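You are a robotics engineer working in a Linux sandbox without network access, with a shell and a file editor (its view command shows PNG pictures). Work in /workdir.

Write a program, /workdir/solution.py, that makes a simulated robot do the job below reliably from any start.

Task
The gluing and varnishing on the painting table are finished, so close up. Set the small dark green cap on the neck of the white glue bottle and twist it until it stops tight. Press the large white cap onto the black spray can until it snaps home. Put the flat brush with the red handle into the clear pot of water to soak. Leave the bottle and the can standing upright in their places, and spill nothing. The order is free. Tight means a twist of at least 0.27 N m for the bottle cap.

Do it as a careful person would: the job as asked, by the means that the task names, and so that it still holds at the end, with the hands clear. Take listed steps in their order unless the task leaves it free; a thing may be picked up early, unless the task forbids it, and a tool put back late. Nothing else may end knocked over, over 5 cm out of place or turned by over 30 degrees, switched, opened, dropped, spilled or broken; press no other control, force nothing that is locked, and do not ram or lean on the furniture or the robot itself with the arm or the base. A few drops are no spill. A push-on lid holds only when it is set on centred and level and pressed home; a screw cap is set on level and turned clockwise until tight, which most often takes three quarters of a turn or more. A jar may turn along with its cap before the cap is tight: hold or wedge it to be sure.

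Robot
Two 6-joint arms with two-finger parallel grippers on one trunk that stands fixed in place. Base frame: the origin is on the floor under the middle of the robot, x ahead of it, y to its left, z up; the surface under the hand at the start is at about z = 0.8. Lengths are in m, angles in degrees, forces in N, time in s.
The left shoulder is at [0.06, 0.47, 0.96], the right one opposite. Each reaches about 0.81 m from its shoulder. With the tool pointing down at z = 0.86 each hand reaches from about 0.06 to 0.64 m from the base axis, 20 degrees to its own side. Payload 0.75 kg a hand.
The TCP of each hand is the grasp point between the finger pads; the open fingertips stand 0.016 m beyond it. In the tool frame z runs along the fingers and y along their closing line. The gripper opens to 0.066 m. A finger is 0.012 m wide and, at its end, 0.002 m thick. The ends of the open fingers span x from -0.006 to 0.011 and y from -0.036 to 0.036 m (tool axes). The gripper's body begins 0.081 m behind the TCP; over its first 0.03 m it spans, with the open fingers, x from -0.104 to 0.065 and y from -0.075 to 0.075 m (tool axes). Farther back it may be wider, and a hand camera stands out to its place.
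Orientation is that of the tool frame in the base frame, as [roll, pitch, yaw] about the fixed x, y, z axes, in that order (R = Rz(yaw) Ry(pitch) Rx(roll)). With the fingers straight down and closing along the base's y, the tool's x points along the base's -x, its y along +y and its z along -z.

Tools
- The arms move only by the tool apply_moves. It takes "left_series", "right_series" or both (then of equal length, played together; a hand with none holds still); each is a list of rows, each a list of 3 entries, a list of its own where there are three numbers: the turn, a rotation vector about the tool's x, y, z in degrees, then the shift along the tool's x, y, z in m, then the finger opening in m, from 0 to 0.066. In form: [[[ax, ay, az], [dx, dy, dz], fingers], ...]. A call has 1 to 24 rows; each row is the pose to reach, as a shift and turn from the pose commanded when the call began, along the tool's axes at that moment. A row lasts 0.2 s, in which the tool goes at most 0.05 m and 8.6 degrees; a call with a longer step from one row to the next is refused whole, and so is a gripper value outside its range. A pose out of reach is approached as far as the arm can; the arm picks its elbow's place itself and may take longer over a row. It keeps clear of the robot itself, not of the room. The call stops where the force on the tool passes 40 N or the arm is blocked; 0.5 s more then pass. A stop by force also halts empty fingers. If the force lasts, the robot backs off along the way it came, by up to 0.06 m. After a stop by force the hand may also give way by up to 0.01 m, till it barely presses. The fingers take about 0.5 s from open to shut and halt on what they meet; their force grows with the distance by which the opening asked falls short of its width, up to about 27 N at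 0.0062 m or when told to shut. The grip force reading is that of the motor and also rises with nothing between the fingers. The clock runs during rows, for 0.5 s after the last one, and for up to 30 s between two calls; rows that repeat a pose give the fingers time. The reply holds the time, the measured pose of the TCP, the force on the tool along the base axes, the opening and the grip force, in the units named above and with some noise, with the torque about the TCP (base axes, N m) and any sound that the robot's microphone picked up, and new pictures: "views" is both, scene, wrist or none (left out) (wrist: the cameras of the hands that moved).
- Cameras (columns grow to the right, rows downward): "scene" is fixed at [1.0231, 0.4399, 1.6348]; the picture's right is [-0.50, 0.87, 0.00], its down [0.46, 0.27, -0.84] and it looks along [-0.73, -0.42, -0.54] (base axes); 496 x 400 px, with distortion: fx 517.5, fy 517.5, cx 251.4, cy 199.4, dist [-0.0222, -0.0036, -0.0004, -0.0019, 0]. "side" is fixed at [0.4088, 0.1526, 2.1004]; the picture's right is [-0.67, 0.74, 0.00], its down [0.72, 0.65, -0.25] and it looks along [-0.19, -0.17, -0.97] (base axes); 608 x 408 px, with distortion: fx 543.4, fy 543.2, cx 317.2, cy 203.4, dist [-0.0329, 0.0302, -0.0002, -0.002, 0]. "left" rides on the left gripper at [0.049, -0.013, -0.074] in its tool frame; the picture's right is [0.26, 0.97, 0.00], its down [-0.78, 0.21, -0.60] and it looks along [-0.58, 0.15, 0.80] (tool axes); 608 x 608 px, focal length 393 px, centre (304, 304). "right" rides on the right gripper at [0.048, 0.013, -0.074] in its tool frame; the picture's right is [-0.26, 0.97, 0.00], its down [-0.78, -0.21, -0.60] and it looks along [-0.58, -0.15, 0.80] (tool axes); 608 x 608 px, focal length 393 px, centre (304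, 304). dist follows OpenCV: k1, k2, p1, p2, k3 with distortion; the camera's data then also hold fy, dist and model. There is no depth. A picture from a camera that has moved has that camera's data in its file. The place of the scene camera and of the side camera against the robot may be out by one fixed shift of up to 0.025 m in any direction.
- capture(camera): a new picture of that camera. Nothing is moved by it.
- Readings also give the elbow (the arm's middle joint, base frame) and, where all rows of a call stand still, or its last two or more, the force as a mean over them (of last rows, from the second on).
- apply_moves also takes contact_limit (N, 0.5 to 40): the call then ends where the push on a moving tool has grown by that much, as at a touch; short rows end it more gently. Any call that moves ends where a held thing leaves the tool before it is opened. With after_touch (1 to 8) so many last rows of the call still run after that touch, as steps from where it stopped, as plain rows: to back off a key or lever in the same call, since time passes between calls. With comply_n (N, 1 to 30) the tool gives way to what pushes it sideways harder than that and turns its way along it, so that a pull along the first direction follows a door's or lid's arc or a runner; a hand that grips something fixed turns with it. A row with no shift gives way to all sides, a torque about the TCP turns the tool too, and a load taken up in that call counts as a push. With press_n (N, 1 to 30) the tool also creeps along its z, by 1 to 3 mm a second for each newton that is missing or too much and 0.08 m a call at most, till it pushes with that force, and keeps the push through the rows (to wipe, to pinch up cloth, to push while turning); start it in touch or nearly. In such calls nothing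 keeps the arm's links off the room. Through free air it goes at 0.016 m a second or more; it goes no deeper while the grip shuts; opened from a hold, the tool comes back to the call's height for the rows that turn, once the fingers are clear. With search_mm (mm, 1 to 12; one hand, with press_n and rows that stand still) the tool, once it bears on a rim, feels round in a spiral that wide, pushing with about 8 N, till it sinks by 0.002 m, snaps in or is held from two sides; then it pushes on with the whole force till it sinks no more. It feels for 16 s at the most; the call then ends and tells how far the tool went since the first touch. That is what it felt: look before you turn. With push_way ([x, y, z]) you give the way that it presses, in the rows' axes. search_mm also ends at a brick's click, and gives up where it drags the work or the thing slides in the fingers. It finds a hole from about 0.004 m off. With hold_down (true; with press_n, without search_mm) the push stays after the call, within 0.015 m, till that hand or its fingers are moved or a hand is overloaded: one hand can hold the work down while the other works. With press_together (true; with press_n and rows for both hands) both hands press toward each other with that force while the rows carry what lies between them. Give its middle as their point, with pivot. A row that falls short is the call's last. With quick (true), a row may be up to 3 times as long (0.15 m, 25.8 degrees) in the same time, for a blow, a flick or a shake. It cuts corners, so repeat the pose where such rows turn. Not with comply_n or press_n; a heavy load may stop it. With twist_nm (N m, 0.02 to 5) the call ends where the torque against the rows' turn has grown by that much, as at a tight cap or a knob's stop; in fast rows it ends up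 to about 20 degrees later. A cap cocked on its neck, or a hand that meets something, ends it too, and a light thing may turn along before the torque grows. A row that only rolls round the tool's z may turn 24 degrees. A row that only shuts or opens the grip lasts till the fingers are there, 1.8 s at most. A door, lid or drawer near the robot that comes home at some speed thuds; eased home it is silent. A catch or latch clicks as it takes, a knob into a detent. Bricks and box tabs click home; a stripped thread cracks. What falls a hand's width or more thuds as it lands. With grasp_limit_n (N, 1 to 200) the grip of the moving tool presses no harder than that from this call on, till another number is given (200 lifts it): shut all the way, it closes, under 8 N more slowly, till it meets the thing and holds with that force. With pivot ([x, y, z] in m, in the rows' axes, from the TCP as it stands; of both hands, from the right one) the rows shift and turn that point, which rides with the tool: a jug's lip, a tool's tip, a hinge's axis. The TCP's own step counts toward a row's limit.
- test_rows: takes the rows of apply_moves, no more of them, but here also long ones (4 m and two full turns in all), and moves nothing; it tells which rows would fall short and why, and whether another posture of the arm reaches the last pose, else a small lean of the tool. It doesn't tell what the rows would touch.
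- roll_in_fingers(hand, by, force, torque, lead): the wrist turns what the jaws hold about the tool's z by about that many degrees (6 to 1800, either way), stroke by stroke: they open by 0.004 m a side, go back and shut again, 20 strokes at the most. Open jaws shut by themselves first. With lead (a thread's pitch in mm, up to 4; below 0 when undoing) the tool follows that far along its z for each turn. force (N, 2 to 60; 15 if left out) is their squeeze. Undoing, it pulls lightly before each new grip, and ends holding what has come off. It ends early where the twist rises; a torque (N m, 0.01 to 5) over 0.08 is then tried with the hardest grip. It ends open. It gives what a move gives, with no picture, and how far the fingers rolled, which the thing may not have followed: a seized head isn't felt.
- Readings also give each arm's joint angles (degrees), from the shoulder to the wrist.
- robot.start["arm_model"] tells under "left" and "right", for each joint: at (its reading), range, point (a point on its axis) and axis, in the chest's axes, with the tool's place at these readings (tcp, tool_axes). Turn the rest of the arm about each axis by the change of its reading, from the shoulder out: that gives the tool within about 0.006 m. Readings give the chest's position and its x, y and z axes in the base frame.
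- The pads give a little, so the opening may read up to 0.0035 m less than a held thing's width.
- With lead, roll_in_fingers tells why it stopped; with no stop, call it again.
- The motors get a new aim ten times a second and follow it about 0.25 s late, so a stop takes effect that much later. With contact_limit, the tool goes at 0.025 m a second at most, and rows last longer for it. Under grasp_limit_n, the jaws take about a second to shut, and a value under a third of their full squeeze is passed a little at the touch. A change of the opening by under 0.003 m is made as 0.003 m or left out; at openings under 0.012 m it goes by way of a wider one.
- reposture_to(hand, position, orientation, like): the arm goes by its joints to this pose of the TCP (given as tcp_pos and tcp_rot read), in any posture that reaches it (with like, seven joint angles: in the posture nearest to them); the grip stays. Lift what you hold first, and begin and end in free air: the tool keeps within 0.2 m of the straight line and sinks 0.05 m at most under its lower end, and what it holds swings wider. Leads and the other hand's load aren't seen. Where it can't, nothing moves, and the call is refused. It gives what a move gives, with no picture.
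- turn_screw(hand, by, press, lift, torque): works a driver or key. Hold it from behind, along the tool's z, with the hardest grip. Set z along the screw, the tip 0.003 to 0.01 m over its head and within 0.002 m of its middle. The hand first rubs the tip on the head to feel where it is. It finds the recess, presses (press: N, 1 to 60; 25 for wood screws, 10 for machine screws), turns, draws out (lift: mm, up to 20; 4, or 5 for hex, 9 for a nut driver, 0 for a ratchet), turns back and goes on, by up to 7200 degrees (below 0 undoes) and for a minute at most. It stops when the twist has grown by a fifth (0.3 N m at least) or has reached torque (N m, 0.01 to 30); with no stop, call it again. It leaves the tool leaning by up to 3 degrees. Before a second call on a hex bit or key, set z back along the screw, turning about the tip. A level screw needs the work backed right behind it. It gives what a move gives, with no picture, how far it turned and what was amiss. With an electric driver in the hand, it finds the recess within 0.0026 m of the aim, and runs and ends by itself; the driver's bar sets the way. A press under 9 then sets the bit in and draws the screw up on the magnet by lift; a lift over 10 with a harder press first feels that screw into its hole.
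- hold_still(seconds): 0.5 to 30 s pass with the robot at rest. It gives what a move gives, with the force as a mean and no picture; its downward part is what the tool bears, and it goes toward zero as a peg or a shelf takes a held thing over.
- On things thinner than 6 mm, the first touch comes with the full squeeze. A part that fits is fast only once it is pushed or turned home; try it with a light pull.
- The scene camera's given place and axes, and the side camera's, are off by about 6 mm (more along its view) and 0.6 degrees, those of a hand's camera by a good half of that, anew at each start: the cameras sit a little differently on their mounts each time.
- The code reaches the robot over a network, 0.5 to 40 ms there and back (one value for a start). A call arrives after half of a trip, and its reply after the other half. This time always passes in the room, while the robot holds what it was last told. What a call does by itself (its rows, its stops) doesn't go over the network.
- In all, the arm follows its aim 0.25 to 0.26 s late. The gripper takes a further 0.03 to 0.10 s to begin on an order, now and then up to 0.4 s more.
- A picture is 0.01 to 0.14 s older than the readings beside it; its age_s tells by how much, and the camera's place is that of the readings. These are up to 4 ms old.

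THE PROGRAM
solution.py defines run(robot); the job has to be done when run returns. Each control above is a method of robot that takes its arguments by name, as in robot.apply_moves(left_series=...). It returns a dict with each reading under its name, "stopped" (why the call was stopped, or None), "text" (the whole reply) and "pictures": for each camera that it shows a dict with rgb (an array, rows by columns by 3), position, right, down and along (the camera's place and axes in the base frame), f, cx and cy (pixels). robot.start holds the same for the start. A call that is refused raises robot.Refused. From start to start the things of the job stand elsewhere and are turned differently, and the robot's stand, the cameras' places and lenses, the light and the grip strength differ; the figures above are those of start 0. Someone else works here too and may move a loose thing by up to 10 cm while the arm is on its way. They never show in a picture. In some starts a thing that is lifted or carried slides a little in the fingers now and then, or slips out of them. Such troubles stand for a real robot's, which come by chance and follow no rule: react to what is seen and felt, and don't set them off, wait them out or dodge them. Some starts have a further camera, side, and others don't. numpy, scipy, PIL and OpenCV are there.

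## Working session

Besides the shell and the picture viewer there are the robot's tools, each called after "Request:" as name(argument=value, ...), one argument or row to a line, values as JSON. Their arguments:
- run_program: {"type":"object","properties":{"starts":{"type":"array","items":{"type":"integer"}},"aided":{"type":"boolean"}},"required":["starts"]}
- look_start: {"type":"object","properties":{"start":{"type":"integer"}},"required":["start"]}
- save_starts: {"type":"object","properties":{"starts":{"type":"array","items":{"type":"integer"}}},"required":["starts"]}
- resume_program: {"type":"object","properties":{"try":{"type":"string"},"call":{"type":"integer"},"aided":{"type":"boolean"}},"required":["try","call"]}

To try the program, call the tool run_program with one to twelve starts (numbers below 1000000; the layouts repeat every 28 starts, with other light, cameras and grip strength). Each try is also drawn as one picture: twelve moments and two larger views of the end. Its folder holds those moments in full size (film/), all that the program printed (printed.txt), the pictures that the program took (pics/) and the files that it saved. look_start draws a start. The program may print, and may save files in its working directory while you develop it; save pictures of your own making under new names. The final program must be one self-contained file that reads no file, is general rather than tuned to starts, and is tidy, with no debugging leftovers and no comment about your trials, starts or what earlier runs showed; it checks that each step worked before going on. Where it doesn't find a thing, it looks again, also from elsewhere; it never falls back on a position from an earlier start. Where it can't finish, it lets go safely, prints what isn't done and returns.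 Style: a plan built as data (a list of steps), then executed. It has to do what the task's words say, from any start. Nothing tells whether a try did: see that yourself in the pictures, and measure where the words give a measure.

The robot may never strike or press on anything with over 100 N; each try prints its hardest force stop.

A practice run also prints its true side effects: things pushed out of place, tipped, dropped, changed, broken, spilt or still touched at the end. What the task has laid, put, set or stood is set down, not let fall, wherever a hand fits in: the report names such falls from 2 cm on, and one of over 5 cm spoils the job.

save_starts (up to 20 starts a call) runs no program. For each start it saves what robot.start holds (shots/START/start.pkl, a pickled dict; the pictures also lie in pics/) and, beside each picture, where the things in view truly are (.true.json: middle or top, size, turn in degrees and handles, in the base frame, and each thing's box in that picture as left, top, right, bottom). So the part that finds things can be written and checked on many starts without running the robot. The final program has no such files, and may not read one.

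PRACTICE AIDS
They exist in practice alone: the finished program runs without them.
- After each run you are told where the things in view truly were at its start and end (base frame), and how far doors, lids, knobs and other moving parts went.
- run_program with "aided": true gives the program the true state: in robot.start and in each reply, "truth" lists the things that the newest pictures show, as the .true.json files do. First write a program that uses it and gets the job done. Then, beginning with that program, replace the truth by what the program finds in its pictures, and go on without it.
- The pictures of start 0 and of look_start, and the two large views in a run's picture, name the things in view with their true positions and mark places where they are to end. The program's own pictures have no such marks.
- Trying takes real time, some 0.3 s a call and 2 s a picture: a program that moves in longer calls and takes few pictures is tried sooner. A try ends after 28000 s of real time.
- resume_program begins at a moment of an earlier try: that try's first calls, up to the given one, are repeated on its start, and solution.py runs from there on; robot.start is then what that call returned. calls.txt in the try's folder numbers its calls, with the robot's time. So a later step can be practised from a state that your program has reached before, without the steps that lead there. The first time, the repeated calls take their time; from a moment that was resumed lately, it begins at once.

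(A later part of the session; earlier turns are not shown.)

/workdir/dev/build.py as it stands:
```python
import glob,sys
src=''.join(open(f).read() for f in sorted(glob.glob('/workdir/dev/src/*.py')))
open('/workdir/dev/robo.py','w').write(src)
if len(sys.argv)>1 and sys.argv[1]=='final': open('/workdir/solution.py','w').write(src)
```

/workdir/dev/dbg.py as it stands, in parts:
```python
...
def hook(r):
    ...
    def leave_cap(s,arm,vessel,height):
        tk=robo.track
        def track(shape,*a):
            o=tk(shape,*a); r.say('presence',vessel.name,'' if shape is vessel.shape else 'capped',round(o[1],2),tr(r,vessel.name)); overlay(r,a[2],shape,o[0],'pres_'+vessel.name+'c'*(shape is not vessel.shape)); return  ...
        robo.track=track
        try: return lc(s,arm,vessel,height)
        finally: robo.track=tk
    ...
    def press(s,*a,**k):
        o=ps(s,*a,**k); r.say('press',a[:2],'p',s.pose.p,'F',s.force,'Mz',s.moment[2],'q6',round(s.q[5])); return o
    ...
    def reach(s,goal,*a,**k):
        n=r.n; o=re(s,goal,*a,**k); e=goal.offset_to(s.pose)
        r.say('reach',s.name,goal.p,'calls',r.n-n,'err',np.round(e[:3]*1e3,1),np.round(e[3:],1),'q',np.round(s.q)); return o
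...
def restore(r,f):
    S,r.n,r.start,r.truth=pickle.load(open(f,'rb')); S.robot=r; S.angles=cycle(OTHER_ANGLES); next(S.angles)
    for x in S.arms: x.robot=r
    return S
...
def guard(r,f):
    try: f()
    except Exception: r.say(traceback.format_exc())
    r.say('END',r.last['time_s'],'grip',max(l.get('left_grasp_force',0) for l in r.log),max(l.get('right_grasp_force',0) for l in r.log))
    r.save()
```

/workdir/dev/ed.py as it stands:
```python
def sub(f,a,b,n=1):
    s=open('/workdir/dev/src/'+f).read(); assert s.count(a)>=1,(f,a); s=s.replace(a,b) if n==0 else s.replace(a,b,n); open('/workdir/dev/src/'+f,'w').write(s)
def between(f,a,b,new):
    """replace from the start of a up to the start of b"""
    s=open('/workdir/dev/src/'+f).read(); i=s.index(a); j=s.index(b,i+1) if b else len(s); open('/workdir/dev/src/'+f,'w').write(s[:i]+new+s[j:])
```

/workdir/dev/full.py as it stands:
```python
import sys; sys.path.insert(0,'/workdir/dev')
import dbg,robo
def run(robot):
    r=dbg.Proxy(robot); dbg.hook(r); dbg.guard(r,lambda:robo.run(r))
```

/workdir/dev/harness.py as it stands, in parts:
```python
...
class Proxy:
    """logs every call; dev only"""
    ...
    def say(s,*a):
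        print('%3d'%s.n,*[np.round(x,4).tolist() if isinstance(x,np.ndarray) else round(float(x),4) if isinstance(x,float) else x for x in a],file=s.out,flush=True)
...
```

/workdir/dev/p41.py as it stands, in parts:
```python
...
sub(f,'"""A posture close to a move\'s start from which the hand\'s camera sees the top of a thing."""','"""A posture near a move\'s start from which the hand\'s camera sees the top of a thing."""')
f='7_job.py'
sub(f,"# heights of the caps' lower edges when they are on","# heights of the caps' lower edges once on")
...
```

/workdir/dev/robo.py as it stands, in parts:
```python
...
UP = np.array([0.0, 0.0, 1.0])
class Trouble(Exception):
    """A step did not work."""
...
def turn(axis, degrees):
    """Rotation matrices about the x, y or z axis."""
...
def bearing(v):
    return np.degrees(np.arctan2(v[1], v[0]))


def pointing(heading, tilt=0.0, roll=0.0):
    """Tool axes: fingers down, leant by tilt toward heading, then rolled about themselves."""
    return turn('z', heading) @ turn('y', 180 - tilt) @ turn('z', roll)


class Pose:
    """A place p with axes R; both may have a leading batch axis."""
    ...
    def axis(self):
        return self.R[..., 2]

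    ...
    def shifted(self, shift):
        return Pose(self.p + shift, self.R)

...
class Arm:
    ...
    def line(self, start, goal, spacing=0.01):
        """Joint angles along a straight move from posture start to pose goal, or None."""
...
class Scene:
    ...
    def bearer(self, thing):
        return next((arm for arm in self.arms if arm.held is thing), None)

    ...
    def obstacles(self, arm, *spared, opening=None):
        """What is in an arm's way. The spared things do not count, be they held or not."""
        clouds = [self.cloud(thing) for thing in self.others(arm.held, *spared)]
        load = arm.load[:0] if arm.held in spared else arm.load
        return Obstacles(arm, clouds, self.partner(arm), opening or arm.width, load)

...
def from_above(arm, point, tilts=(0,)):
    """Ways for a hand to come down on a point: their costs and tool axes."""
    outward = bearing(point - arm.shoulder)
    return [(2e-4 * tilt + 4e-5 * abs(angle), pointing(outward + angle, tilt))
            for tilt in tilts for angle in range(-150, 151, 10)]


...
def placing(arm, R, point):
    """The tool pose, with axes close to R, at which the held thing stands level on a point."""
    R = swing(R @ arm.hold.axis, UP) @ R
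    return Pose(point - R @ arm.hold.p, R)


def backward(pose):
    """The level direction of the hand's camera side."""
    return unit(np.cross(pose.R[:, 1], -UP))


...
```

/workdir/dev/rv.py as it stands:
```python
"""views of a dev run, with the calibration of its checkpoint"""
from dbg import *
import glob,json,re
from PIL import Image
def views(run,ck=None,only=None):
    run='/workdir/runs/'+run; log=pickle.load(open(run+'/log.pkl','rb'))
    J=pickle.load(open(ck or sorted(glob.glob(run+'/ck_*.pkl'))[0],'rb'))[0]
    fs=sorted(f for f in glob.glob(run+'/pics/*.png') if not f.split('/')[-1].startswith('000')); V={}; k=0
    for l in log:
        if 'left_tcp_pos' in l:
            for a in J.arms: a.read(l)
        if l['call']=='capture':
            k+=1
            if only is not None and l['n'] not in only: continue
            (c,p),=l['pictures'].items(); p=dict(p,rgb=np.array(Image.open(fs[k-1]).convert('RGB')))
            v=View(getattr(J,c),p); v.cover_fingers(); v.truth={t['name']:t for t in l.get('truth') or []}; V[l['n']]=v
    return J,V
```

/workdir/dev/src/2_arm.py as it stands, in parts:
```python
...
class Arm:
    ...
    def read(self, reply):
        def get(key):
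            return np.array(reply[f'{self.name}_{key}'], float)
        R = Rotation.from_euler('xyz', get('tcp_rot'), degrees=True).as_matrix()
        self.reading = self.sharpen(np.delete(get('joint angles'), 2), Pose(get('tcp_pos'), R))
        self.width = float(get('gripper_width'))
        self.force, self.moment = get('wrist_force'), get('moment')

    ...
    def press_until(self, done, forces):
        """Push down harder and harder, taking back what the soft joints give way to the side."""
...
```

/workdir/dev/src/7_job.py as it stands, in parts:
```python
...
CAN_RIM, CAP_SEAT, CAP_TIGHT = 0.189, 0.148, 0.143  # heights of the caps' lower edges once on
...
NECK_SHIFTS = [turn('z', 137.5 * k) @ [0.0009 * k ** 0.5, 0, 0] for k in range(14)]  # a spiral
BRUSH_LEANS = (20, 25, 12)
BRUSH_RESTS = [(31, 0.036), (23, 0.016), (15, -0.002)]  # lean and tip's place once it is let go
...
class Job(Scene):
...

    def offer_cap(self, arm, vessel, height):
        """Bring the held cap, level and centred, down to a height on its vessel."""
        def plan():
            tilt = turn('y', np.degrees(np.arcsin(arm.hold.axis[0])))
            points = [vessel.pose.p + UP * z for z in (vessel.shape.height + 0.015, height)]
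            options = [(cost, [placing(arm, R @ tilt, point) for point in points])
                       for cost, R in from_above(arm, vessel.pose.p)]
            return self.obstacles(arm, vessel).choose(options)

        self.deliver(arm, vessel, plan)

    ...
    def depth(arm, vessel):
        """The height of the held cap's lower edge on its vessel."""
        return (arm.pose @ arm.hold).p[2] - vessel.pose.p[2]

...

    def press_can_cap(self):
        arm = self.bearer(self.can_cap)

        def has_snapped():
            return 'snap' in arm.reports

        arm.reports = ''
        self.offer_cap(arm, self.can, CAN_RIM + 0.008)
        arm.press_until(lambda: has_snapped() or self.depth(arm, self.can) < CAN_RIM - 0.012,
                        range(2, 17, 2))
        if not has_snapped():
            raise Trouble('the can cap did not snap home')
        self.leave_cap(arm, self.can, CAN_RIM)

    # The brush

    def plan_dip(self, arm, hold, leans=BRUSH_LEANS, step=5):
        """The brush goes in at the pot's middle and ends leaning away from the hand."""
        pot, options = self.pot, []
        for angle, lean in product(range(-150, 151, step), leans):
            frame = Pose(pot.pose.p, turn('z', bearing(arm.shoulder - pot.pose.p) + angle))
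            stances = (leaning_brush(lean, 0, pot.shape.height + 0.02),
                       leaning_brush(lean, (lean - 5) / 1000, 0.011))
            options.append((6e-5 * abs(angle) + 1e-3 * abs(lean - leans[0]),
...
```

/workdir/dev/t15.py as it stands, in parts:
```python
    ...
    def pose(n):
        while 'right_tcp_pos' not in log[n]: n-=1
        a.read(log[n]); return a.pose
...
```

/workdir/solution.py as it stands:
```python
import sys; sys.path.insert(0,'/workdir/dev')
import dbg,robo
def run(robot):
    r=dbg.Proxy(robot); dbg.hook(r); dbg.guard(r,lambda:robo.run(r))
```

```bash
cd /workdir/runs; for s in 123 124; do echo == $s; awk '/===== press_can_cap/{f=1} /===== make_safe|===== park/{f=0} f' 037_start$s/dev.txt | grep -v LOCATE | cut -c1-185; done; echo == 109;  awk '/===== hold_bottle/{f=1} f' 037_start109/dev.txt | grep -v "press (" | grep -v "LOCATE \(can\|pot\|brush\)" | cut -c1-175
```

```text
== 123
 50 ===== press_can_cap 104.6
 52 hold can cap sup 1.0 p [0.5, 0.2, 42.1] change [0.2, -0.0, -0.2] [0.2, 0.8, -0.0] w 0.0646 truth ([0.464, -0.277, 1.102], -122.0, 1)
 52 locate can 1 True sup 0.67 p [0.4108, -0.2124, 0.7992] moved [0.3, -0.0, -1.9] err [-2.2, -9.4]
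 54 reach right [0.4106, -0.2118, 1.0851] calls 2 err [0.3, -0.3, 1.8] [-0.1, 0.4, 0.2] q [37.0, 16.0, 64.0, -1.0, 100.0, 1.0]
 55 hold can cap sup 0.91 p [0.4, 0.2, 42.1] change [0.1, -0.2, 0.0] [0.3, 0.5, -0.0] w 0.0646 truth ([0.412, -0.202, 1.067], -122.0, 1)
 55 gone? can 0 0.74 ([0.413, -0.203, 0.905], -23.0, 0)
 57 reach right [0.4105, -0.2119, 1.0383] calls 2 err [-0.5, -0.1, -0.9] [-0.1, -0.2, -0.1] q [37.0, 15.0, 75.0, -1.0, 90.0, 1.0]
 58 press (2,) p [0.4103, -0.2124, 1.0336] F [11.0, 8.4, 4.6] Mz 0.05 q6 1
 59 press (4,) p [0.4104, -0.2124, 1.0325] F [14.4, 9.0, 11.6] Mz 0.06 q6 1
 60    >> apply_moves ['heard: snap']
 60 press (6,) p [0.4103, -0.2121, 1.0314] F [6.5, 3.3, 11.4] Mz -0.01 q6 1
 61 press (1, 5) p [0.4099, -0.2119, 1.0316] F [4.1, 3.4, 12.0] Mz -0.01 q6 1
 62 jaws right 0.066 -> 0.0659 at [0.4086, -0.2143, 1.029]
 65 reach right [0.4099, -0.2119, 1.0816] calls 3 err [-2.9, 0.1, 3.2] [0.0, 0.2, 0.0] q [37.0, 15.0, 67.0, -1.0, 97.0, 1.0]
 66 presence can capped 0.77 ([0.417, -0.216, 0.905], -21.0, 0)
 66 presence can  0.25 ([0.417, -0.216, 0.905], -21.0, 0)
== 124
 48 ===== press_can_cap 103.3
 51 hold can cap sup 0.92 p [5.1, -0.3, 42.9] change [0.1, 0.0, 0.1] [-0.1, 0.5, 0.0] w 0.0646 truth ([0.281, -0.126, 1.099], -91.0, 1)
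 51 locate can 1 True sup 0.74 p [0.3296, -0.2001, 0.8011] moved [1.5, 1.1, -0.3] err [0.6, 1.9]
 53 reach right [0.3248, -0.2039, 1.0874] calls 2 err [0.3, -0.9, 0.6] [-0.5, -0.4, -0.2] q [45.0, -7.0, 94.0, -0.0, 77.0, -0.0]
 54 hold can cap sup 0.91 p [5.1, -0.2, 42.8] change [0.1, 0.0, 0.2] [0.2, 0.2, -0.1] w 0.0646 truth ([0.329, -0.201, 1.069], -90.0, 1)
 54 gone? can 0 0.91 ([0.329, -0.202, 0.905], 162.0, 0)
 56 reach right [0.3248, -0.2041, 1.0407] calls 2 err [-0.3, 0.1, 1.3] [0.3, -0.5, 0.4] q [46.0, -7.0, 103.0, -1.0, 68.0, 1.0]
 57 press (2,) p [0.325, -0.2031, 1.035] F [2.5, 1.4, 11.8] Mz -0.02 q6 1
 58 press (4,) p [0.3256, -0.2025, 1.0345] F [0.7, 0.9, 9.3] Mz -0.04 q6 1
 59    >> apply_moves ['heard: snap']
 59 press (6,) p [0.3241, -0.2031, 1.0341] F [-1.1, -1.0, 6.6] Mz -0.01 q6 2
 60 press (1, 5) p [0.3242, -0.2032, 1.034] F [-0.7, -0.2, 7.8] Mz 0.0 q6 2
 61 jaws right 0.066 -> 0.066 at [0.3247, -0.2041, 1.0308]
 64 reach right [0.3242, -0.2032, 1.084] calls 3 err [-0.6, 1.6, -0.7] [-0.4, -0.1, 0.0] q [46.0, -7.0, 95.0, -0.0, 77.0, 2.0]
 65 presence can capped 0.8 ([0.337, -0.213, 0.905], 165.0, 0)
 65 presence can  0.26 ([0.337, -0.213, 0.905], 165.0, 0)
== 109
259 ===== hold_bottle 441.8
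262 reposture right [57.0, 12.0, 85.0, 48.0, 12.0, -17.0] -> [65.0, 22.0, 81.0, 61.0, -13.0, -35.0] err [0.4, -0.1, -0.4, -1.6, -0.3, 1.3] dt 1.2
264 locate bottle 1 True sup 0.57 p [0.4074, 0.1093, 0.8001] moved [1.1, 3.5, -1.6] err [7.4, 1.3]
268 reach right [0.3552, 0.0914, 0.8884] calls 4 err [1.2, -0.4, 0.3] [-0.1, -1.0, -0.3] q [78.0, 52.0, 77.0, 75.0, -61.0, -50.0]
269 locate bottle 1 True sup 0.61 p [0.4073, 0.1095, 0.7997] moved [-0.1, 0.2, -0.4] err [7.3, 1.5]
272 reach right [0.3552, 0.0916, 0.888] calls 3 err [-0.5, 0.1, -0.3] [-0.1, 0.2, 0.2] q [78.0, 51.0, 77.0, 77.0, -60.0, -51.0]
274 reach right [0.4114, 0.1109, 0.8796] calls 2 err [-0.9, 1.2, 0.4] [-0.3, 0.1, -0.1] q [72.0, 58.0, 63.0, 76.0, -55.0, -57.0]
275 jaws right 0.0 -> 0.0494 at [0.4118, 0.1116, 0.8803]
275 ===== screw_bottle_cap 465.5
277 locate bottle 1 True sup 0.56 p [0.4055, 0.1075, 0.8004] moved [-1.8, -2.0, 0.7] err [5.5, -1.5]
280 reach left [0.4055, 0.1075, 0.9934] calls 3 err [0.0, -0.1, -1.1] [0.2, -0.1, -0.1] q [46.0, 30.0, 60.0, -0.0, 91.0, 151.0]
281 locate bottle 1 True sup 0.67 p [0.4054, 0.1077, 0.8005] moved [-0.1, 0.2, 0.1] err [5.4, -1.3]
284 reach left [0.4054, 0.1077, 0.9935] calls 3 err [-0.6, 0.2, -4.8] [-0.0, 0.3, 0.0] q [46.0, 29.0, 60.0, 0.0, 91.0, 150.0]
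287 reach left [0.4054, 0.1077, 0.9685] calls 3 err [0.3, 0.3, 0.6] [0.2, -0.3, -0.0] q [47.0, 30.0, 64.0, -0.0, 86.0, 150.0]
288 jaws left 0.0 -> 0.0283 at [0.4059, 0.1069, 0.9693]
297 jaws left 0.048 -> 0.048 at [0.4067, 0.1068, 0.9609]
302 reach left [0.4059, 0.1069, 0.9673] calls 3 err [0.3, 0.1, 4.9] [-0.2, -0.3, 0.1] q [47.0, 31.0, 64.0, -0.0, 85.0, 150.0]
303 jaws left 0.0 -> 0.0278 at [0.4064, 0.1072, 0.9624]
312 ===== release_bottle 513.6
313 jaws left 0.048 -> 0.048 at [0.4066, 0.1095, 0.9531]
316 reach left [0.4077, 0.1084, 0.9987] calls 3 err [1.0, 0.8, -2.7] [-0.2, 0.2, -0.1] q [46.0, 27.0, 62.0, -0.0, 87.0, -147.0]
317 jaws right 0.066 -> 0.0658 at [0.4139, 0.111, 0.8792]
319 reach right [0.3463, 0.089, 0.8901] calls 2 err [1.0, -0.3, -1.0] [-0.0, -0.0, 0.1] q [79.0, 50.0, 78.0, 77.0, -62.0, -50.0]
320 locate bottle 1 True sup 0.71 p [0.4053, 0.1061, 0.8006] moved [-0.1, -1.6, 0.1] err [5.3, -1.9]
320 ===== park 524.9
325 reposture right [68.0, 25.0, 82.0, 62.0, -13.0, -28.0] -> [60.0, 16.0, 84.0, 48.0, 12.0, -11.0] err [-0.0, 0.0, -0.1, -1.7, 0.0, 1.8] dt 1.2
327 ===== return_bottle 548.1
329 locate bottle 1 True sup 0.8 p [0.4065, 0.106, 0.7989] moved [1.2, -0.1, -1.7] err [6.5, -2.0]
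332 reach left [0.4082, 0.1042, 0.9849] calls 3 err [0.1, -0.0, 2.2] [0.2, 0.3, 0.1] q [46.0, 31.0, 60.0, 0.0, 90.0, -0.0]
333 locate bottle 1 True sup 0.84 p [0.4062, 0.1061, 0.7989] moved [-0.4, 0.1, -0.1] err [6.2, -1.9]
336 reach left [0.4079, 0.1043, 0.9849] calls 3 err [0.3, -0.0, 2.3] [-0.0, 0.1, -0.4] q [46.0, 31.0, 60.0, -0.0, 89.0, 0.0]
338 reach left [0.4079, 0.1043, 0.9599] calls 2 err [0.1, 0.5, -0.0] [-0.0, -0.3, 0.0] q [46.0, 31.0, 65.0, -0.0, 84.0, -0.0]
339 jaws left 0.0 -> 0.0283 at [0.4076, 0.1042, 0.9598]
341 reach left [0.4076, 0.1042, 0.9718] calls 2 err [-0.7, -0.8, -0.9] [0.0, 0.1, 0.1] q [46.0, 31.0, 62.0, 0.0, 87.0, -0.0]
342 hold bottle sup 0.86 p [3.8, 0.3, 161.5] change [0.9, -0.3, 0.5] [0.0, 0.4, -0.0] w 0.0283 truth ([0.4, 0.107, 0.891], -30.0, 0)
344 reach left [0.4075, 0.1046, 0.9724] calls 2 err [0.1, 0.5, 1.8] [-0.1, 0.2, -0.0] q [46.0, 30.0, 63.0, 0.0, 86.0, -0.0]
345 hold bottle sup 0.87 p [3.8, 0.3, 161.4] change [0.0, -0.0, -0.1] [0.0, -0.0, -0.0] w 0.0283 truth ([0.4, 0.109, 0.889], -30.0, 0)
346 reach left [0.4099, 0.1172, 0.9723] calls 1 err [-0.3, -0.0, -2.0] [0.1, -0.1, -0.3] q [45.0, 28.0, 66.0, 0.0, 85.0, -1.0]
347 hold bottle sup 0.86 p [3.7, 0.3, 161.2] change [-0.1, 0.0, -0.2] [-0.0, -0.1, -0.0] w 0.0283 truth ([0.403, 0.12, 0.893], -30.0, 1)
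348 reach left [0.4145, 0.1423, 0.9722] calls 1 err [-0.8, -0.7, -0.7] [0.1, -0.3, 0.1] q [43.0, 25.0, 71.0, 0.0, 83.0, -4.0]
349 hold bottle sup 0.88 p [3.6, 0.4, 161.2] change [-0.2, 0.0, -0.1] [0.0, -0.1, 0.0] w 0.0283 truth ([0.408, 0.144, 0.891], -30.0, 1)
350    >> apply_moves ['stopped in row 4 (left hand): the held thing left the tool; the commanded pose is now the measured one']
350 !!!!! Trouble('stopped in row 4 (left hand): the held thing left the tool; the commanded pose is now the measured one')
350 ===== make_safe 573.3
351 jaws left 0.048 -> 0.048 at [0.4206, 0.1681, 0.9801]
354 reach left [0.419, 0.1695, 1.0402] calls 3 err [-1.3, -0.3, 1.4] [0.1, 0.0, 0.0] q [40.0, 21.0, 65.0, 0.0, 92.0, -7.0]
391 LOCATE bottle 14 True sup 0.68 p [0.4276, 0.1535, 0.8001] moved [21.4, 47.4, 1.2] err [5.6, -2.5]
391 ===== park 652.0
391 ===== return_bottle 652.0
393 locate bottle 1 True sup 0.79 p [0.428, 0.1533, 0.7995] moved [0.4, -0.2, -0.5] err [6.0, -2.7]
395 reach left [0.4299, 0.1517, 0.9855] calls 2 err [-0.1, -0.1, 1.7] [0.1, 0.1, 0.2] q [41.0, 27.0, 66.0, 0.0, 87.0, -0.0]
396 locate bottle 1 True sup 0.84 p [0.4275, 0.1542, 0.7993] moved [-0.4, 0.8, -0.2] err [5.5, -1.8]
399 reach left [0.4294, 0.1525, 0.9853] calls 3 err [0.1, 0.5, 2.9] [0.1, 0.4, 0.0] q [41.0, 27.0, 67.0, 0.0, 87.0, -0.0]
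400 reach left [0.4294, 0.1525, 0.9603] calls 1 err [-0.4, -0.5, -1.9] [-0.1, -0.5, -0.2] q [41.0, 27.0, 71.0, -0.0, 82.0, 0.0]
401 jaws left 0.0 -> 0.0283 at [0.4294, 0.1518, 0.9617]
404 reach left [0.4294, 0.1518, 0.9737] calls 3 err [-0.7, 0.3, -1.0] [0.1, 0.1, 0.2] q [41.0, 27.0, 69.0, -0.0, 84.0, 0.0]
405 hold bottle sup 0.83 p [4.4, 0.3, 162.6] change [0.1, 0.1, 0.3] [-0.3, 0.2, -0.0] w 0.0283 truth ([0.422, 0.155, 0.891], 3.0, 0)
407 reach left [0.4295, 0.1525, 0.9739] calls 2 err [-0.1, 0.0, -0.3] [-0.1, -0.4, -0.1] q [41.0, 26.0, 70.0, -0.0, 83.0, 0.0]
408 hold bottle sup 0.81 p [4.5, 0.4, 162.6] change [0.1, 0.1, 0.1] [-0.1, 0.1, -0.0] w 0.0283 truth ([0.422, 0.156, 0.891], 4.0, 0)
410    >> apply_moves ['stopped in row 1 (left hand): the held thing left the tool; the commanded pose is now the measured one']
410 !!!!! Trouble('stopped in row 1 (left hand): the held thing left the tool; the commanded pose is now the measured one')
410 ===== make_safe 677.3
411 jaws left 0.048 -> 0.048 at [0.4282, 0.1665, 0.9774]
414 reach left [0.4274, 0.1673, 1.0376] calls 3 err [-0.5, 0.1, 5.9] [-0.2, 0.5, -0.1] q [39.0, 24.0, 62.0, -0.0, 93.0, -1.0]
447 LOCATE bottle 14 True sup 0.65 p [0.4281, 0.167, 0.7995] moved [0.6, 12.9, 0.3] err [6.1, -2.0]
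447 ===== park 749.2
447 ===== return_bottle 749.2
449 locate bottle 1 True sup 0.86 p [0.4277, 0.1674, 0.7999] moved [-0.4, 0.4, 0.4] err [5.7, -1.6]
451 reach left [0.4296, 0.1658, 0.9859] calls 2 err [-0.4, 0.6, 1.5] [-0.1, -0.1, 0.1] q [39.0, 25.0, 70.0, -0.0, 85.0, -0.0]
452 locate bottle 1 True sup 0.81 p [0.4278, 0.1676, 0.7997] moved [0.1, 0.2, -0.3] err [5.8, -1.4]
457 reach left [0.4297, 0.166, 0.9857] calls 5 err [-0.1, 0.0, 1.1] [0.2, 0.2, -0.2] q [39.0, 25.0, 70.0, 0.0, 86.0, 0.0]
460 reach left [0.4297, 0.166, 0.9607] calls 3 err [1.6, 0.1, 4.0] [0.0, 0.4, 0.0] q [39.0, 25.0, 74.0, 0.0, 81.0, -0.0]
461 jaws left 0.0 -> 0.0283 at [0.4286, 0.1667, 0.9575]
462 reach left [0.4286, 0.1667, 0.9695] calls 1 err [-1.2, -0.3, 1.6] [0.0, 0.1, 0.2] q [40.0, 25.0, 72.0, -0.0, 83.0, -0.0]
463 hold bottle sup 0.82 p [0.7, -0.4, 158.0] change [0.5, -0.4, 0.2] [0.1, 0.2, -0.0] w 0.0283 truth ([0.422, 0.169, 0.889], 3.0, 0)
464 reach left [0.4287, 0.1669, 0.9697] calls 1 err [-1.6, 0.6, 0.9] [-0.2, 0.3, 0.2] q [39.0, 25.0, 72.0, -0.0, 83.0, -0.0]
465 hold bottle sup 0.83 p [0.7, -0.4, 158.0] change [-0.0, -0.0, -0.0] [0.0, -0.0, -0.0] w 0.0283 truth ([0.423, 0.169, 0.89], 3.0, 0)
468 reach left [0.4278, 0.1767, 0.9697] calls 3 err [0.0, 0.3, -0.6] [-0.0, 0.1, -0.1] q [39.0, 23.0, 75.0, -0.0, 82.0, -1.0]
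469 hold bottle sup 0.81 p [0.6, -0.6, 157.9] change [-0.1, -0.2, -0.1] [0.1, -0.0, 0.0] w 0.0283 truth ([0.421, 0.179, 0.891], 3.0, 0)
471 reach left [0.4262, 0.1961, 0.9696] calls 2 err [0.3, 1.1, 0.7] [0.1, -0.1, -0.1] q [37.0, 21.0, 79.0, -0.0, 80.0, -3.0]
472 hold bottle sup 0.85 p [0.6, -0.6, 157.9] change [-0.0, -0.1, -0.0] [0.0, -0.0, 0.0] w 0.0283 truth ([0.42, 0.2, 0.89], 3.0, 0)
473 reach left [0.4254, 0.2059, 0.9696] calls 1 err [0.4, -0.7, -0.6] [0.1, -0.1, 0.2] q [36.0, 19.0, 81.0, -0.0, 80.0, -4.0]
474 hold bottle sup 0.83 p [0.5, -0.7, 157.8] change [-0.1, -0.1, -0.1] [0.0, -0.1, -0.0] w 0.0283 truth ([0.418, 0.208, 0.891], 3.0, 0)
475 hold bottle sup 0.82 p [0.5, -0.6, 157.8] change [-0.0, 0.0, -0.0] [-0.0, -0.0, -0.0] w 0.0283 truth ([0.418, 0.208, 0.891], 3.0, 0)
478 reach left [0.4255, 0.2059, 0.9605] calls 3 err [1.8, 0.2, 2.0] [0.1, 0.5, -0.4] q [36.0, 20.0, 82.0, -0.0, 79.0, -3.0]
480 jaws left 0.048 -> 0.0485 at [0.4252, 0.2066, 0.9561]
482 reach left [0.4252, 0.2066, 0.9976] calls 2 err [-0.1, 0.3, -0.8] [-0.1, 0.0, -0.1] q [36.0, 19.0, 76.0, -0.0, 85.0, -3.0]
483 locate bottle 1 True sup 0.84 p [0.4233, 0.2079, 0.8002] moved [-1.2, 1.3, 0.5] err [5.3, -2.1]
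483 ===== park 788.0
484 END 792.1 grip 33.8 33.6
```

```bash
cd /workdir/dev; cat > p42.py <<'E'
from ed import *
f='7_job.py'
sub(f,'BRUSH_LEANS = ','''# Aims for the can cap, outward from the shoulder and across; a soft arm creeps outward as it presses.
RIM_SHIFTS = np.array([(-1.5, 0, 0), (-4, 0, 0), (-2, 2, 0), (-2, -2, 0), (1, 0, 0), (-6, 0, 0)]) / 1000
BRUSH_LEANS = ''')
between(f,'''    def offer_cap''','''            options = [(cost, [placing''','''    def offer_cap(self, arm, vessel, height, shift=0.0):
        """Bring the held cap, level and centred but for a shift, down to a height on its vessel."""
        def plan():
            tilt = turn('y', np.degrees(np.arcsin(arm.hold.axis[0])))
            points = [vessel.pose.p + shift + UP * z for z in (vessel.shape.height + 0.015, height)]
''')
between(f,'''    def press_can_cap''','''    # The brush
''','''    def press_can_cap(self):
        """Press the cap until it snaps. If it rides on the rim, lift it and try just beside."""
        arm, can = self.bearer(self.can_cap), self.can

        def has_snapped():
            return 'snap' in arm.reports

        arm.reports = ''
        for shift in RIM_SHIFTS @ turn('z', bearing(can.pose.p - arm.shoulder)).T:
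            self.offer_cap(arm, can, CAN_RIM + 0.008, shift)
            arm.press_until(lambda: has_snapped() or self.depth(arm, can) < CAN_RIM - 0.007,
                            range(2, 15, 2))
            if has_snapped():
                return self.leave_cap(arm, can, CAN_RIM)
            arm.press(1, 5)
            arm.reach(arm.pose.shifted(0.06 * UP), 0.4, 0.005)
        raise Trouble('the can cap did not snap home')

''')
E
python p42.py; python - <<'E'
from ed import *
sub('7_job.py','''# Aims for the can cap, outward from the shoulder and across; a soft arm creeps outward as it presses.
RIM_SHIFTS = np.array([(-1.5, 0, 0), (-4, 0, 0), (-2, 2, 0), (-2, -2, 0), (1, 0, 0), (-6, 0, 0)]) / 1000
''','''# Aims for the can cap, outward from the shoulder and across. A soft arm creeps out as it presses.
RIM_SHIFTS = np.array([(-1.5, 0, 0), (-4, 0, 0), (-2, 2, 0), (-2, -2, 0), (1, 0, 0),
                       (-6, 0, 0)]) / 1000
''')
E
python build.py; awk 'length>100{print FILENAME":"FNR": "$0}' src/*.py
cat > e3.py <<'E'
import sys; sys.path.insert(0,'/workdir/dev')
import dbg,robo
from dbg import *
CK=open('/workdir/dev/ck.txt').read().strip()
def run(robot):
    r=dbg.Proxy(robot); dbg.hook(r)
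    def go():
        J=restore(r,CK); r.say('===== press_can_cap'); J.press_can_cap(); r.say('===== done')
    dbg.guard(r,go)
E
echo /workdir/runs/037_start122/ck_045.pkl > ck.txt; cp e3.py ../solution.py; sed -n 44,47p ../runs/037_start122/calls.txt | cut -c1-150
```

```text
44 104.3 s apply_moves
45 104.3 s capture
46 109.6 s apply_moves
47 109.6 s capture
```

Request:
resume_program(
  try="037_start122",
  call=45,
  aided=true,
)

```text
start 122: the program ran to its end; ended at 201 s after 63 calls; force stops 0; side effects: none; picture: runs/038_start122/film.png
truly, at the start (base frame, m): glue bottle middle [0.459, 0.201, 0.878], turned 26.0 degrees; spray can middle [0.451, -0.19, 0.905], turned 46.0 degrees; small brush middle [0.276, -0.118, 0.805], turned 81.0 degrees; brush pot middle [0.384, 0.086, 0.86], turned -95.0 degrees; spray nozzle middle [0.451, -0.19, 1.022], slid to -0.0 (shut 0.0, open 0.003); spray can cap middle [0.36, -0.21, 0.827], turned -90.0 degrees; bottle cap middle [0.34, 0.23, 0.809], turned -90.0 degrees
truly, at the end (base frame, m): glue bottle middle [0.459, 0.201, 0.878], turned 26.0 degrees; spray can middle [0.45, -0.19, 0.905], turned 48.0 degrees; small brush middle [0.276, -0.118, 0.805], turned 81.0 degrees; brush pot middle [0.384, 0.086, 0.86], turned -95.0 degrees; spray can cap middle [0.45, -0.19, 1.016], turned -73.0 degrees; spray nozzle middle [0.45, -0.19, 1.022], slid to -0.0 (shut 0.0, open 0.003); bottle cap middle [0.34, 0.23, 0.809], turned -90.0 degrees
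truly, parts that move: spray nozzle slides from 0 (shut) to 3 (open) mm: -0 at the start, -0 to -0 on the way, -0 at the end
```

```bash
cd /workdir/runs/038_start122; cut -c1-185 dev.txt; cd ../../dev; python t15.py 2>/dev/null | grep 038
```

```text
 45 ===== press_can_cap
 47 hold can cap sup 0.7 p [18.5, 0.4, 41.3] change [0.7, 0.3, -0.1] [-0.0, 2.2, -0.1] w 0.0644 truth ([0.377, -0.145, 1.097], -77.0, 1)
 47 locate can 1 True sup 0.72 p [0.4512, -0.19, 0.7973] moved [2.6, 0.2, -0.4] err [0.2, -0.0]
 51 reach right [0.4402, -0.1974, 1.083] calls 4 err [0.6, 0.2, 0.4] [-0.4, 0.4, 0.2] q [36.0, -3.0, 99.0, -1.0, 45.0, 0.0]
 52 hold can cap sup 0.71 p [18.4, 0.1, 41.6] change [0.5, -0.4, 1.9] [0.3, 2.2, -0.2] w 0.0644 truth ([0.453, -0.19, 1.067], -76.0, 1)
 52 gone? can 0 0.71 ([0.451, -0.19, 0.905], 46.0, 0)
 55 reach right [0.4401, -0.1975, 1.0363] calls 3 err [-0.1, -0.4, 1.7] [0.2, -0.5, 0.6] q [36.0, -2.0, 107.0, -2.0, 35.0, 2.0]
 56 press (2,) p [0.4419, -0.1956, 1.0298] F [1.4, 0.2, 9.9] Mz 0.02 q6 2
 57 press (4,) p [0.4423, -0.1959, 1.0294] F [-3.0, 0.1, 6.5] Mz -0.03 q6 3
 58 press (6,) p [0.4421, -0.1961, 1.0294] F [1.2, 3.7, 13.5] Mz -0.08 q6 3
 59 press (8,) p [0.4415, -0.1965, 1.0293] F [-3.3, 0.2, 12.1] Mz -0.05 q6 3
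 60 press (10,) p [0.4415, -0.1966, 1.0291] F [-1.6, 2.1, 16.4] Mz -0.1 q6 2
 61 press (12,) p [0.4417, -0.1967, 1.0287] F [0.3, 1.9, 19.7] Mz -0.06 q6 2
 62 press (14,) p [0.4417, -0.1968, 1.0285] F [0.7, 0.2, 19.6] Mz 0.12 q6 3
 63 press (1, 5) p [0.4397, -0.1979, 1.0293] F [-7.2, -3.5, 7.2] Mz -0.04 q6 2
 66 reach right [0.4397, -0.1979, 1.0893] calls 3 err [-4.6, 0.3, -3.5] [0.1, -0.5, -0.1] q [36.0, -4.0, 96.0, -2.0, 48.0, 1.0]
 68 hold can cap sup 0.64 p [15.8, 0.5, 43.3] change [-2.0, 0.1, 3.5] [-0.3, -1.5, 0.3] w 0.0644 truth ([0.375, -0.141, 1.101], -75.0, 5)
 68 locate can 1 True sup 0.75 p [0.4511, -0.1905, 0.7969] moved [-0.1, -0.4, -0.3] err [0.1, -0.5]
 70 hold can cap sup 0.71 p [14.8, 0.1, 44.3] change [-1.6, -0.3, -0.2] [0.3, -4.5, -0.2] w 0.0644 truth ([0.372, -0.144, 1.105], -75.0, 6)
 70 locate can 1 True sup 0.74 p [0.451, -0.1905, 0.7971] moved [-0.1, 0.0, 0.1] err [0.0, -0.5]
 72 reach right [0.4344, -0.2015, 1.0855] calls 2 err [0.3, -0.5, -0.0] [0.0, 0.3, -0.2] q [36.0, -5.0, 100.0, -2.0, 46.0, 1.0]
 73 hold can cap sup 0.67 p [15.4, 0.5, 42.9] change [-0.9, -0.0, -1.6] [-0.2, -2.2, 0.2] w 0.0644 truth ([0.448, -0.194, 1.071], -75.0, 4)
 73 gone? can 0 0.67 ([0.451, -0.19, 0.905], 46.0, 0)
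 79 reach right [0.4342, -0.2016, 1.0387] calls 6 err [-0.1, -1.2, 1.8] [0.4, -0.9, 0.1] q [36.0, -4.0, 108.0, -3.0, 35.0, 3.0]
 80 press (2,) p [0.4366, -0.2018, 1.0311] F [1.1, 0.4, 9.2] Mz -0.06 q6 3
 81 press (4,) p [0.4371, -0.2016, 1.0287] F [0.6, -1.1, 8.3] Mz -0.02 q6 4
 82 press (6,) p [0.4367, -0.2011, 1.0287] F [0.5, 0.7, 12.1] Mz -0.03 q6 3
 83 press (8,) p [0.4359, -0.2018, 1.029] F [-4.5, -3.1, 9.2] Mz -0.03 q6 3
 84 press (10,) p [0.4362, -0.2015, 1.0288] F [2.2, 1.2, 20.4] Mz -0.13 q6 3
 85 press (12,) p [0.4359, -0.2017, 1.0286] F [-5.8, -3.9, 12.2] Mz -0.05 q6 3
 86 press (14,) p [0.4361, -0.2021, 1.0282] F [-2.4, -1.4, 16.8] Mz -0.03 q6 3
 87 press (1, 5) p [0.4355, -0.2023, 1.0286] F [-6.3, -4.0, 8.5] Mz -0.01 q6 3
 90 reach right [0.4355, -0.2023, 1.0886] calls 3 err [-3.4, 0.4, -2.2] [0.1, -0.6, -0.1] q [37.0, -5.0, 99.0, -3.0, 46.0, 2.0]
 92 hold can cap sup 0.68 p [14.7, 0.4, 41.7] change [-1.5, -0.0, -2.9] [0.1, -0.6, -0.1] w 0.0641 truth ([0.374, -0.14, 1.107], -73.0, 4)
 92 locate can 1 True sup 0.76 p [0.4503, -0.1903, 0.7967] moved [-0.7, 0.2, -0.3] err [0.3, -0.3]
 95 reach right [0.4345, -0.1984, 1.0824] calls 3 err [0.9, 0.1, 0.9] [0.1, 0.3, 0.0] q [37.0, -4.0, 100.0, -3.0, 45.0, 2.0]
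 96 hold can cap sup 0.7 p [14.3, 0.0, 42.1] change [-0.6, -0.4, -0.0] [0.3, -0.9, -0.2] w 0.0641 truth ([0.449, -0.19, 1.068], -73.0, 3)
 96 gone? can 0 0.7 ([0.45, -0.19, 0.905], 47.0, 0)
 98 reach right [0.4341, -0.1985, 1.0358] calls 2 err [0.7, 0.1, 0.7] [-0.2, 0.1, 0.1] q [36.0, -3.0, 107.0, -2.0, 36.0, 2.0]
 99 press (2,) p [0.4346, -0.1989, 1.0294] F [1.1, 1.6, 7.8] Mz -0.02 q6 2
100 press (4,) p [0.4352, -0.1987, 1.0292] F [4.3, 2.6, 8.8] Mz 0.0 q6 2
101 press (6,) p [0.4354, -0.1985, 1.029] F [3.8, 2.2, 10.8] Mz -0.03 q6 2
102    >> apply_moves ['heard: snap']
102 press (8,) p [0.4353, -0.1988, 1.0281] F [6.4, 4.9, 17.7] Mz -0.12 q6 2
103 press (1, 5) p [0.4339, -0.1992, 1.0284] F [0.6, -1.3, 4.5] Mz -0.06 q6 1
104 jaws right 0.066 -> 0.0659 at [0.4328, -0.1998, 1.0228]
107 reach right [0.4339, -0.1992, 1.0784] calls 3 err [0.3, 0.2, -0.8] [0.2, -0.1, 0.0] q [36.0, -5.0, 101.0, -2.0, 43.0, 2.0]
108 presence can capped 0.67 ([0.45, -0.19, 0.905], 48.0, 0)
108 presence can  0.17 ([0.45, -0.19, 0.905], 48.0, 0)
108 ===== done
108 END 201.1 grip 0.2 33.1
```

```bash
cd /workdir/dev; cat > p43.py <<'E'
from ed import *
f='7_job.py'
between(f,'# Aims for the can cap','BRUSH_LEANS = ','''RIM_SHIFTS = np.array([(0, 0, 0), (2, 0, 0), (0, 2, 0), (0, -2, 0), (-2, 0, 0)]) / 1000
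''')
between(f,'''    def offer_cap''','''            return self.obstacles(arm, vessel).choose''','''    def offer_cap(self, arm, vessel, height, shift=(0, 0, 0)):
        """Bring the held cap down level to a height on its vessel.

        The shift takes it off centre: toward the hand's camera side, and along the closing line.
        """
        def plan():
            tilt = turn('y', np.degrees(np.arcsin(arm.hold.axis[0])))
            points = [vessel.pose.p + UP * z for z in (vessel.shape.height + 0.015, height)]
            options = [(cost, [placing(arm, R @ tilt, point + R @ shift) for point in points])
                       for cost, R in from_above(arm, vessel.pose.p)]
''')
between(f,'''        arm.reports = ''
        for shift in RIM''','''            arm.press_until(lambda: has_snapped()''','''        arm.reports = ''
        creep = 0.0005 + 0.009 * arm.hold.axis[0] ** 2  # a leaning hand slips forward as it presses
        for shift in RIM_SHIFTS + [creep, 0, 0]:
            self.offer_cap(arm, can, CAN_RIM + 0.008, shift)
''')
E
python p43.py; python build.py; awk 'length>100{print FILENAME":"FNR": "$0}' src/*.py; python - <<'E'
from robo import *
R=pointing(30); print(R@[1,0,0], backward(Pose(R=pointing(30,40))))
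E
sed -n '/def press_can_cap/,/# The brush/p' src/7_job.py; cp full.py ../solution.py
```

```text
[-8.66025404e-01 -5.00000000e-01 -1.22464680e-16] [-0.8660254 -0.5        0.       ]
    def press_can_cap(self):
        """Press the cap until it snaps. If it rides on the rim, lift it and try just beside."""
        arm, can = self.bearer(self.can_cap), self.can

        def has_snapped():
            return 'snap' in arm.reports

        arm.reports = ''
        creep = 0.0005 + 0.009 * arm.hold.axis[0] ** 2  # a leaning hand slips forward as it presses
        for shift in RIM_SHIFTS + [creep, 0, 0]:
            self.offer_cap(arm, can, CAN_RIM + 0.008, shift)
            arm.press_until(lambda: has_snapped() or self.depth(arm, can) < CAN_RIM - 0.007,
                            range(2, 15, 2))
            if has_snapped():
                return self.leave_cap(arm, can, CAN_RIM)
            arm.press(1, 5)
            arm.reach(arm.pose.shifted(0.06 * UP), 0.4, 0.005)
        raise Trouble('the can cap did not snap home')

    # The brush
```

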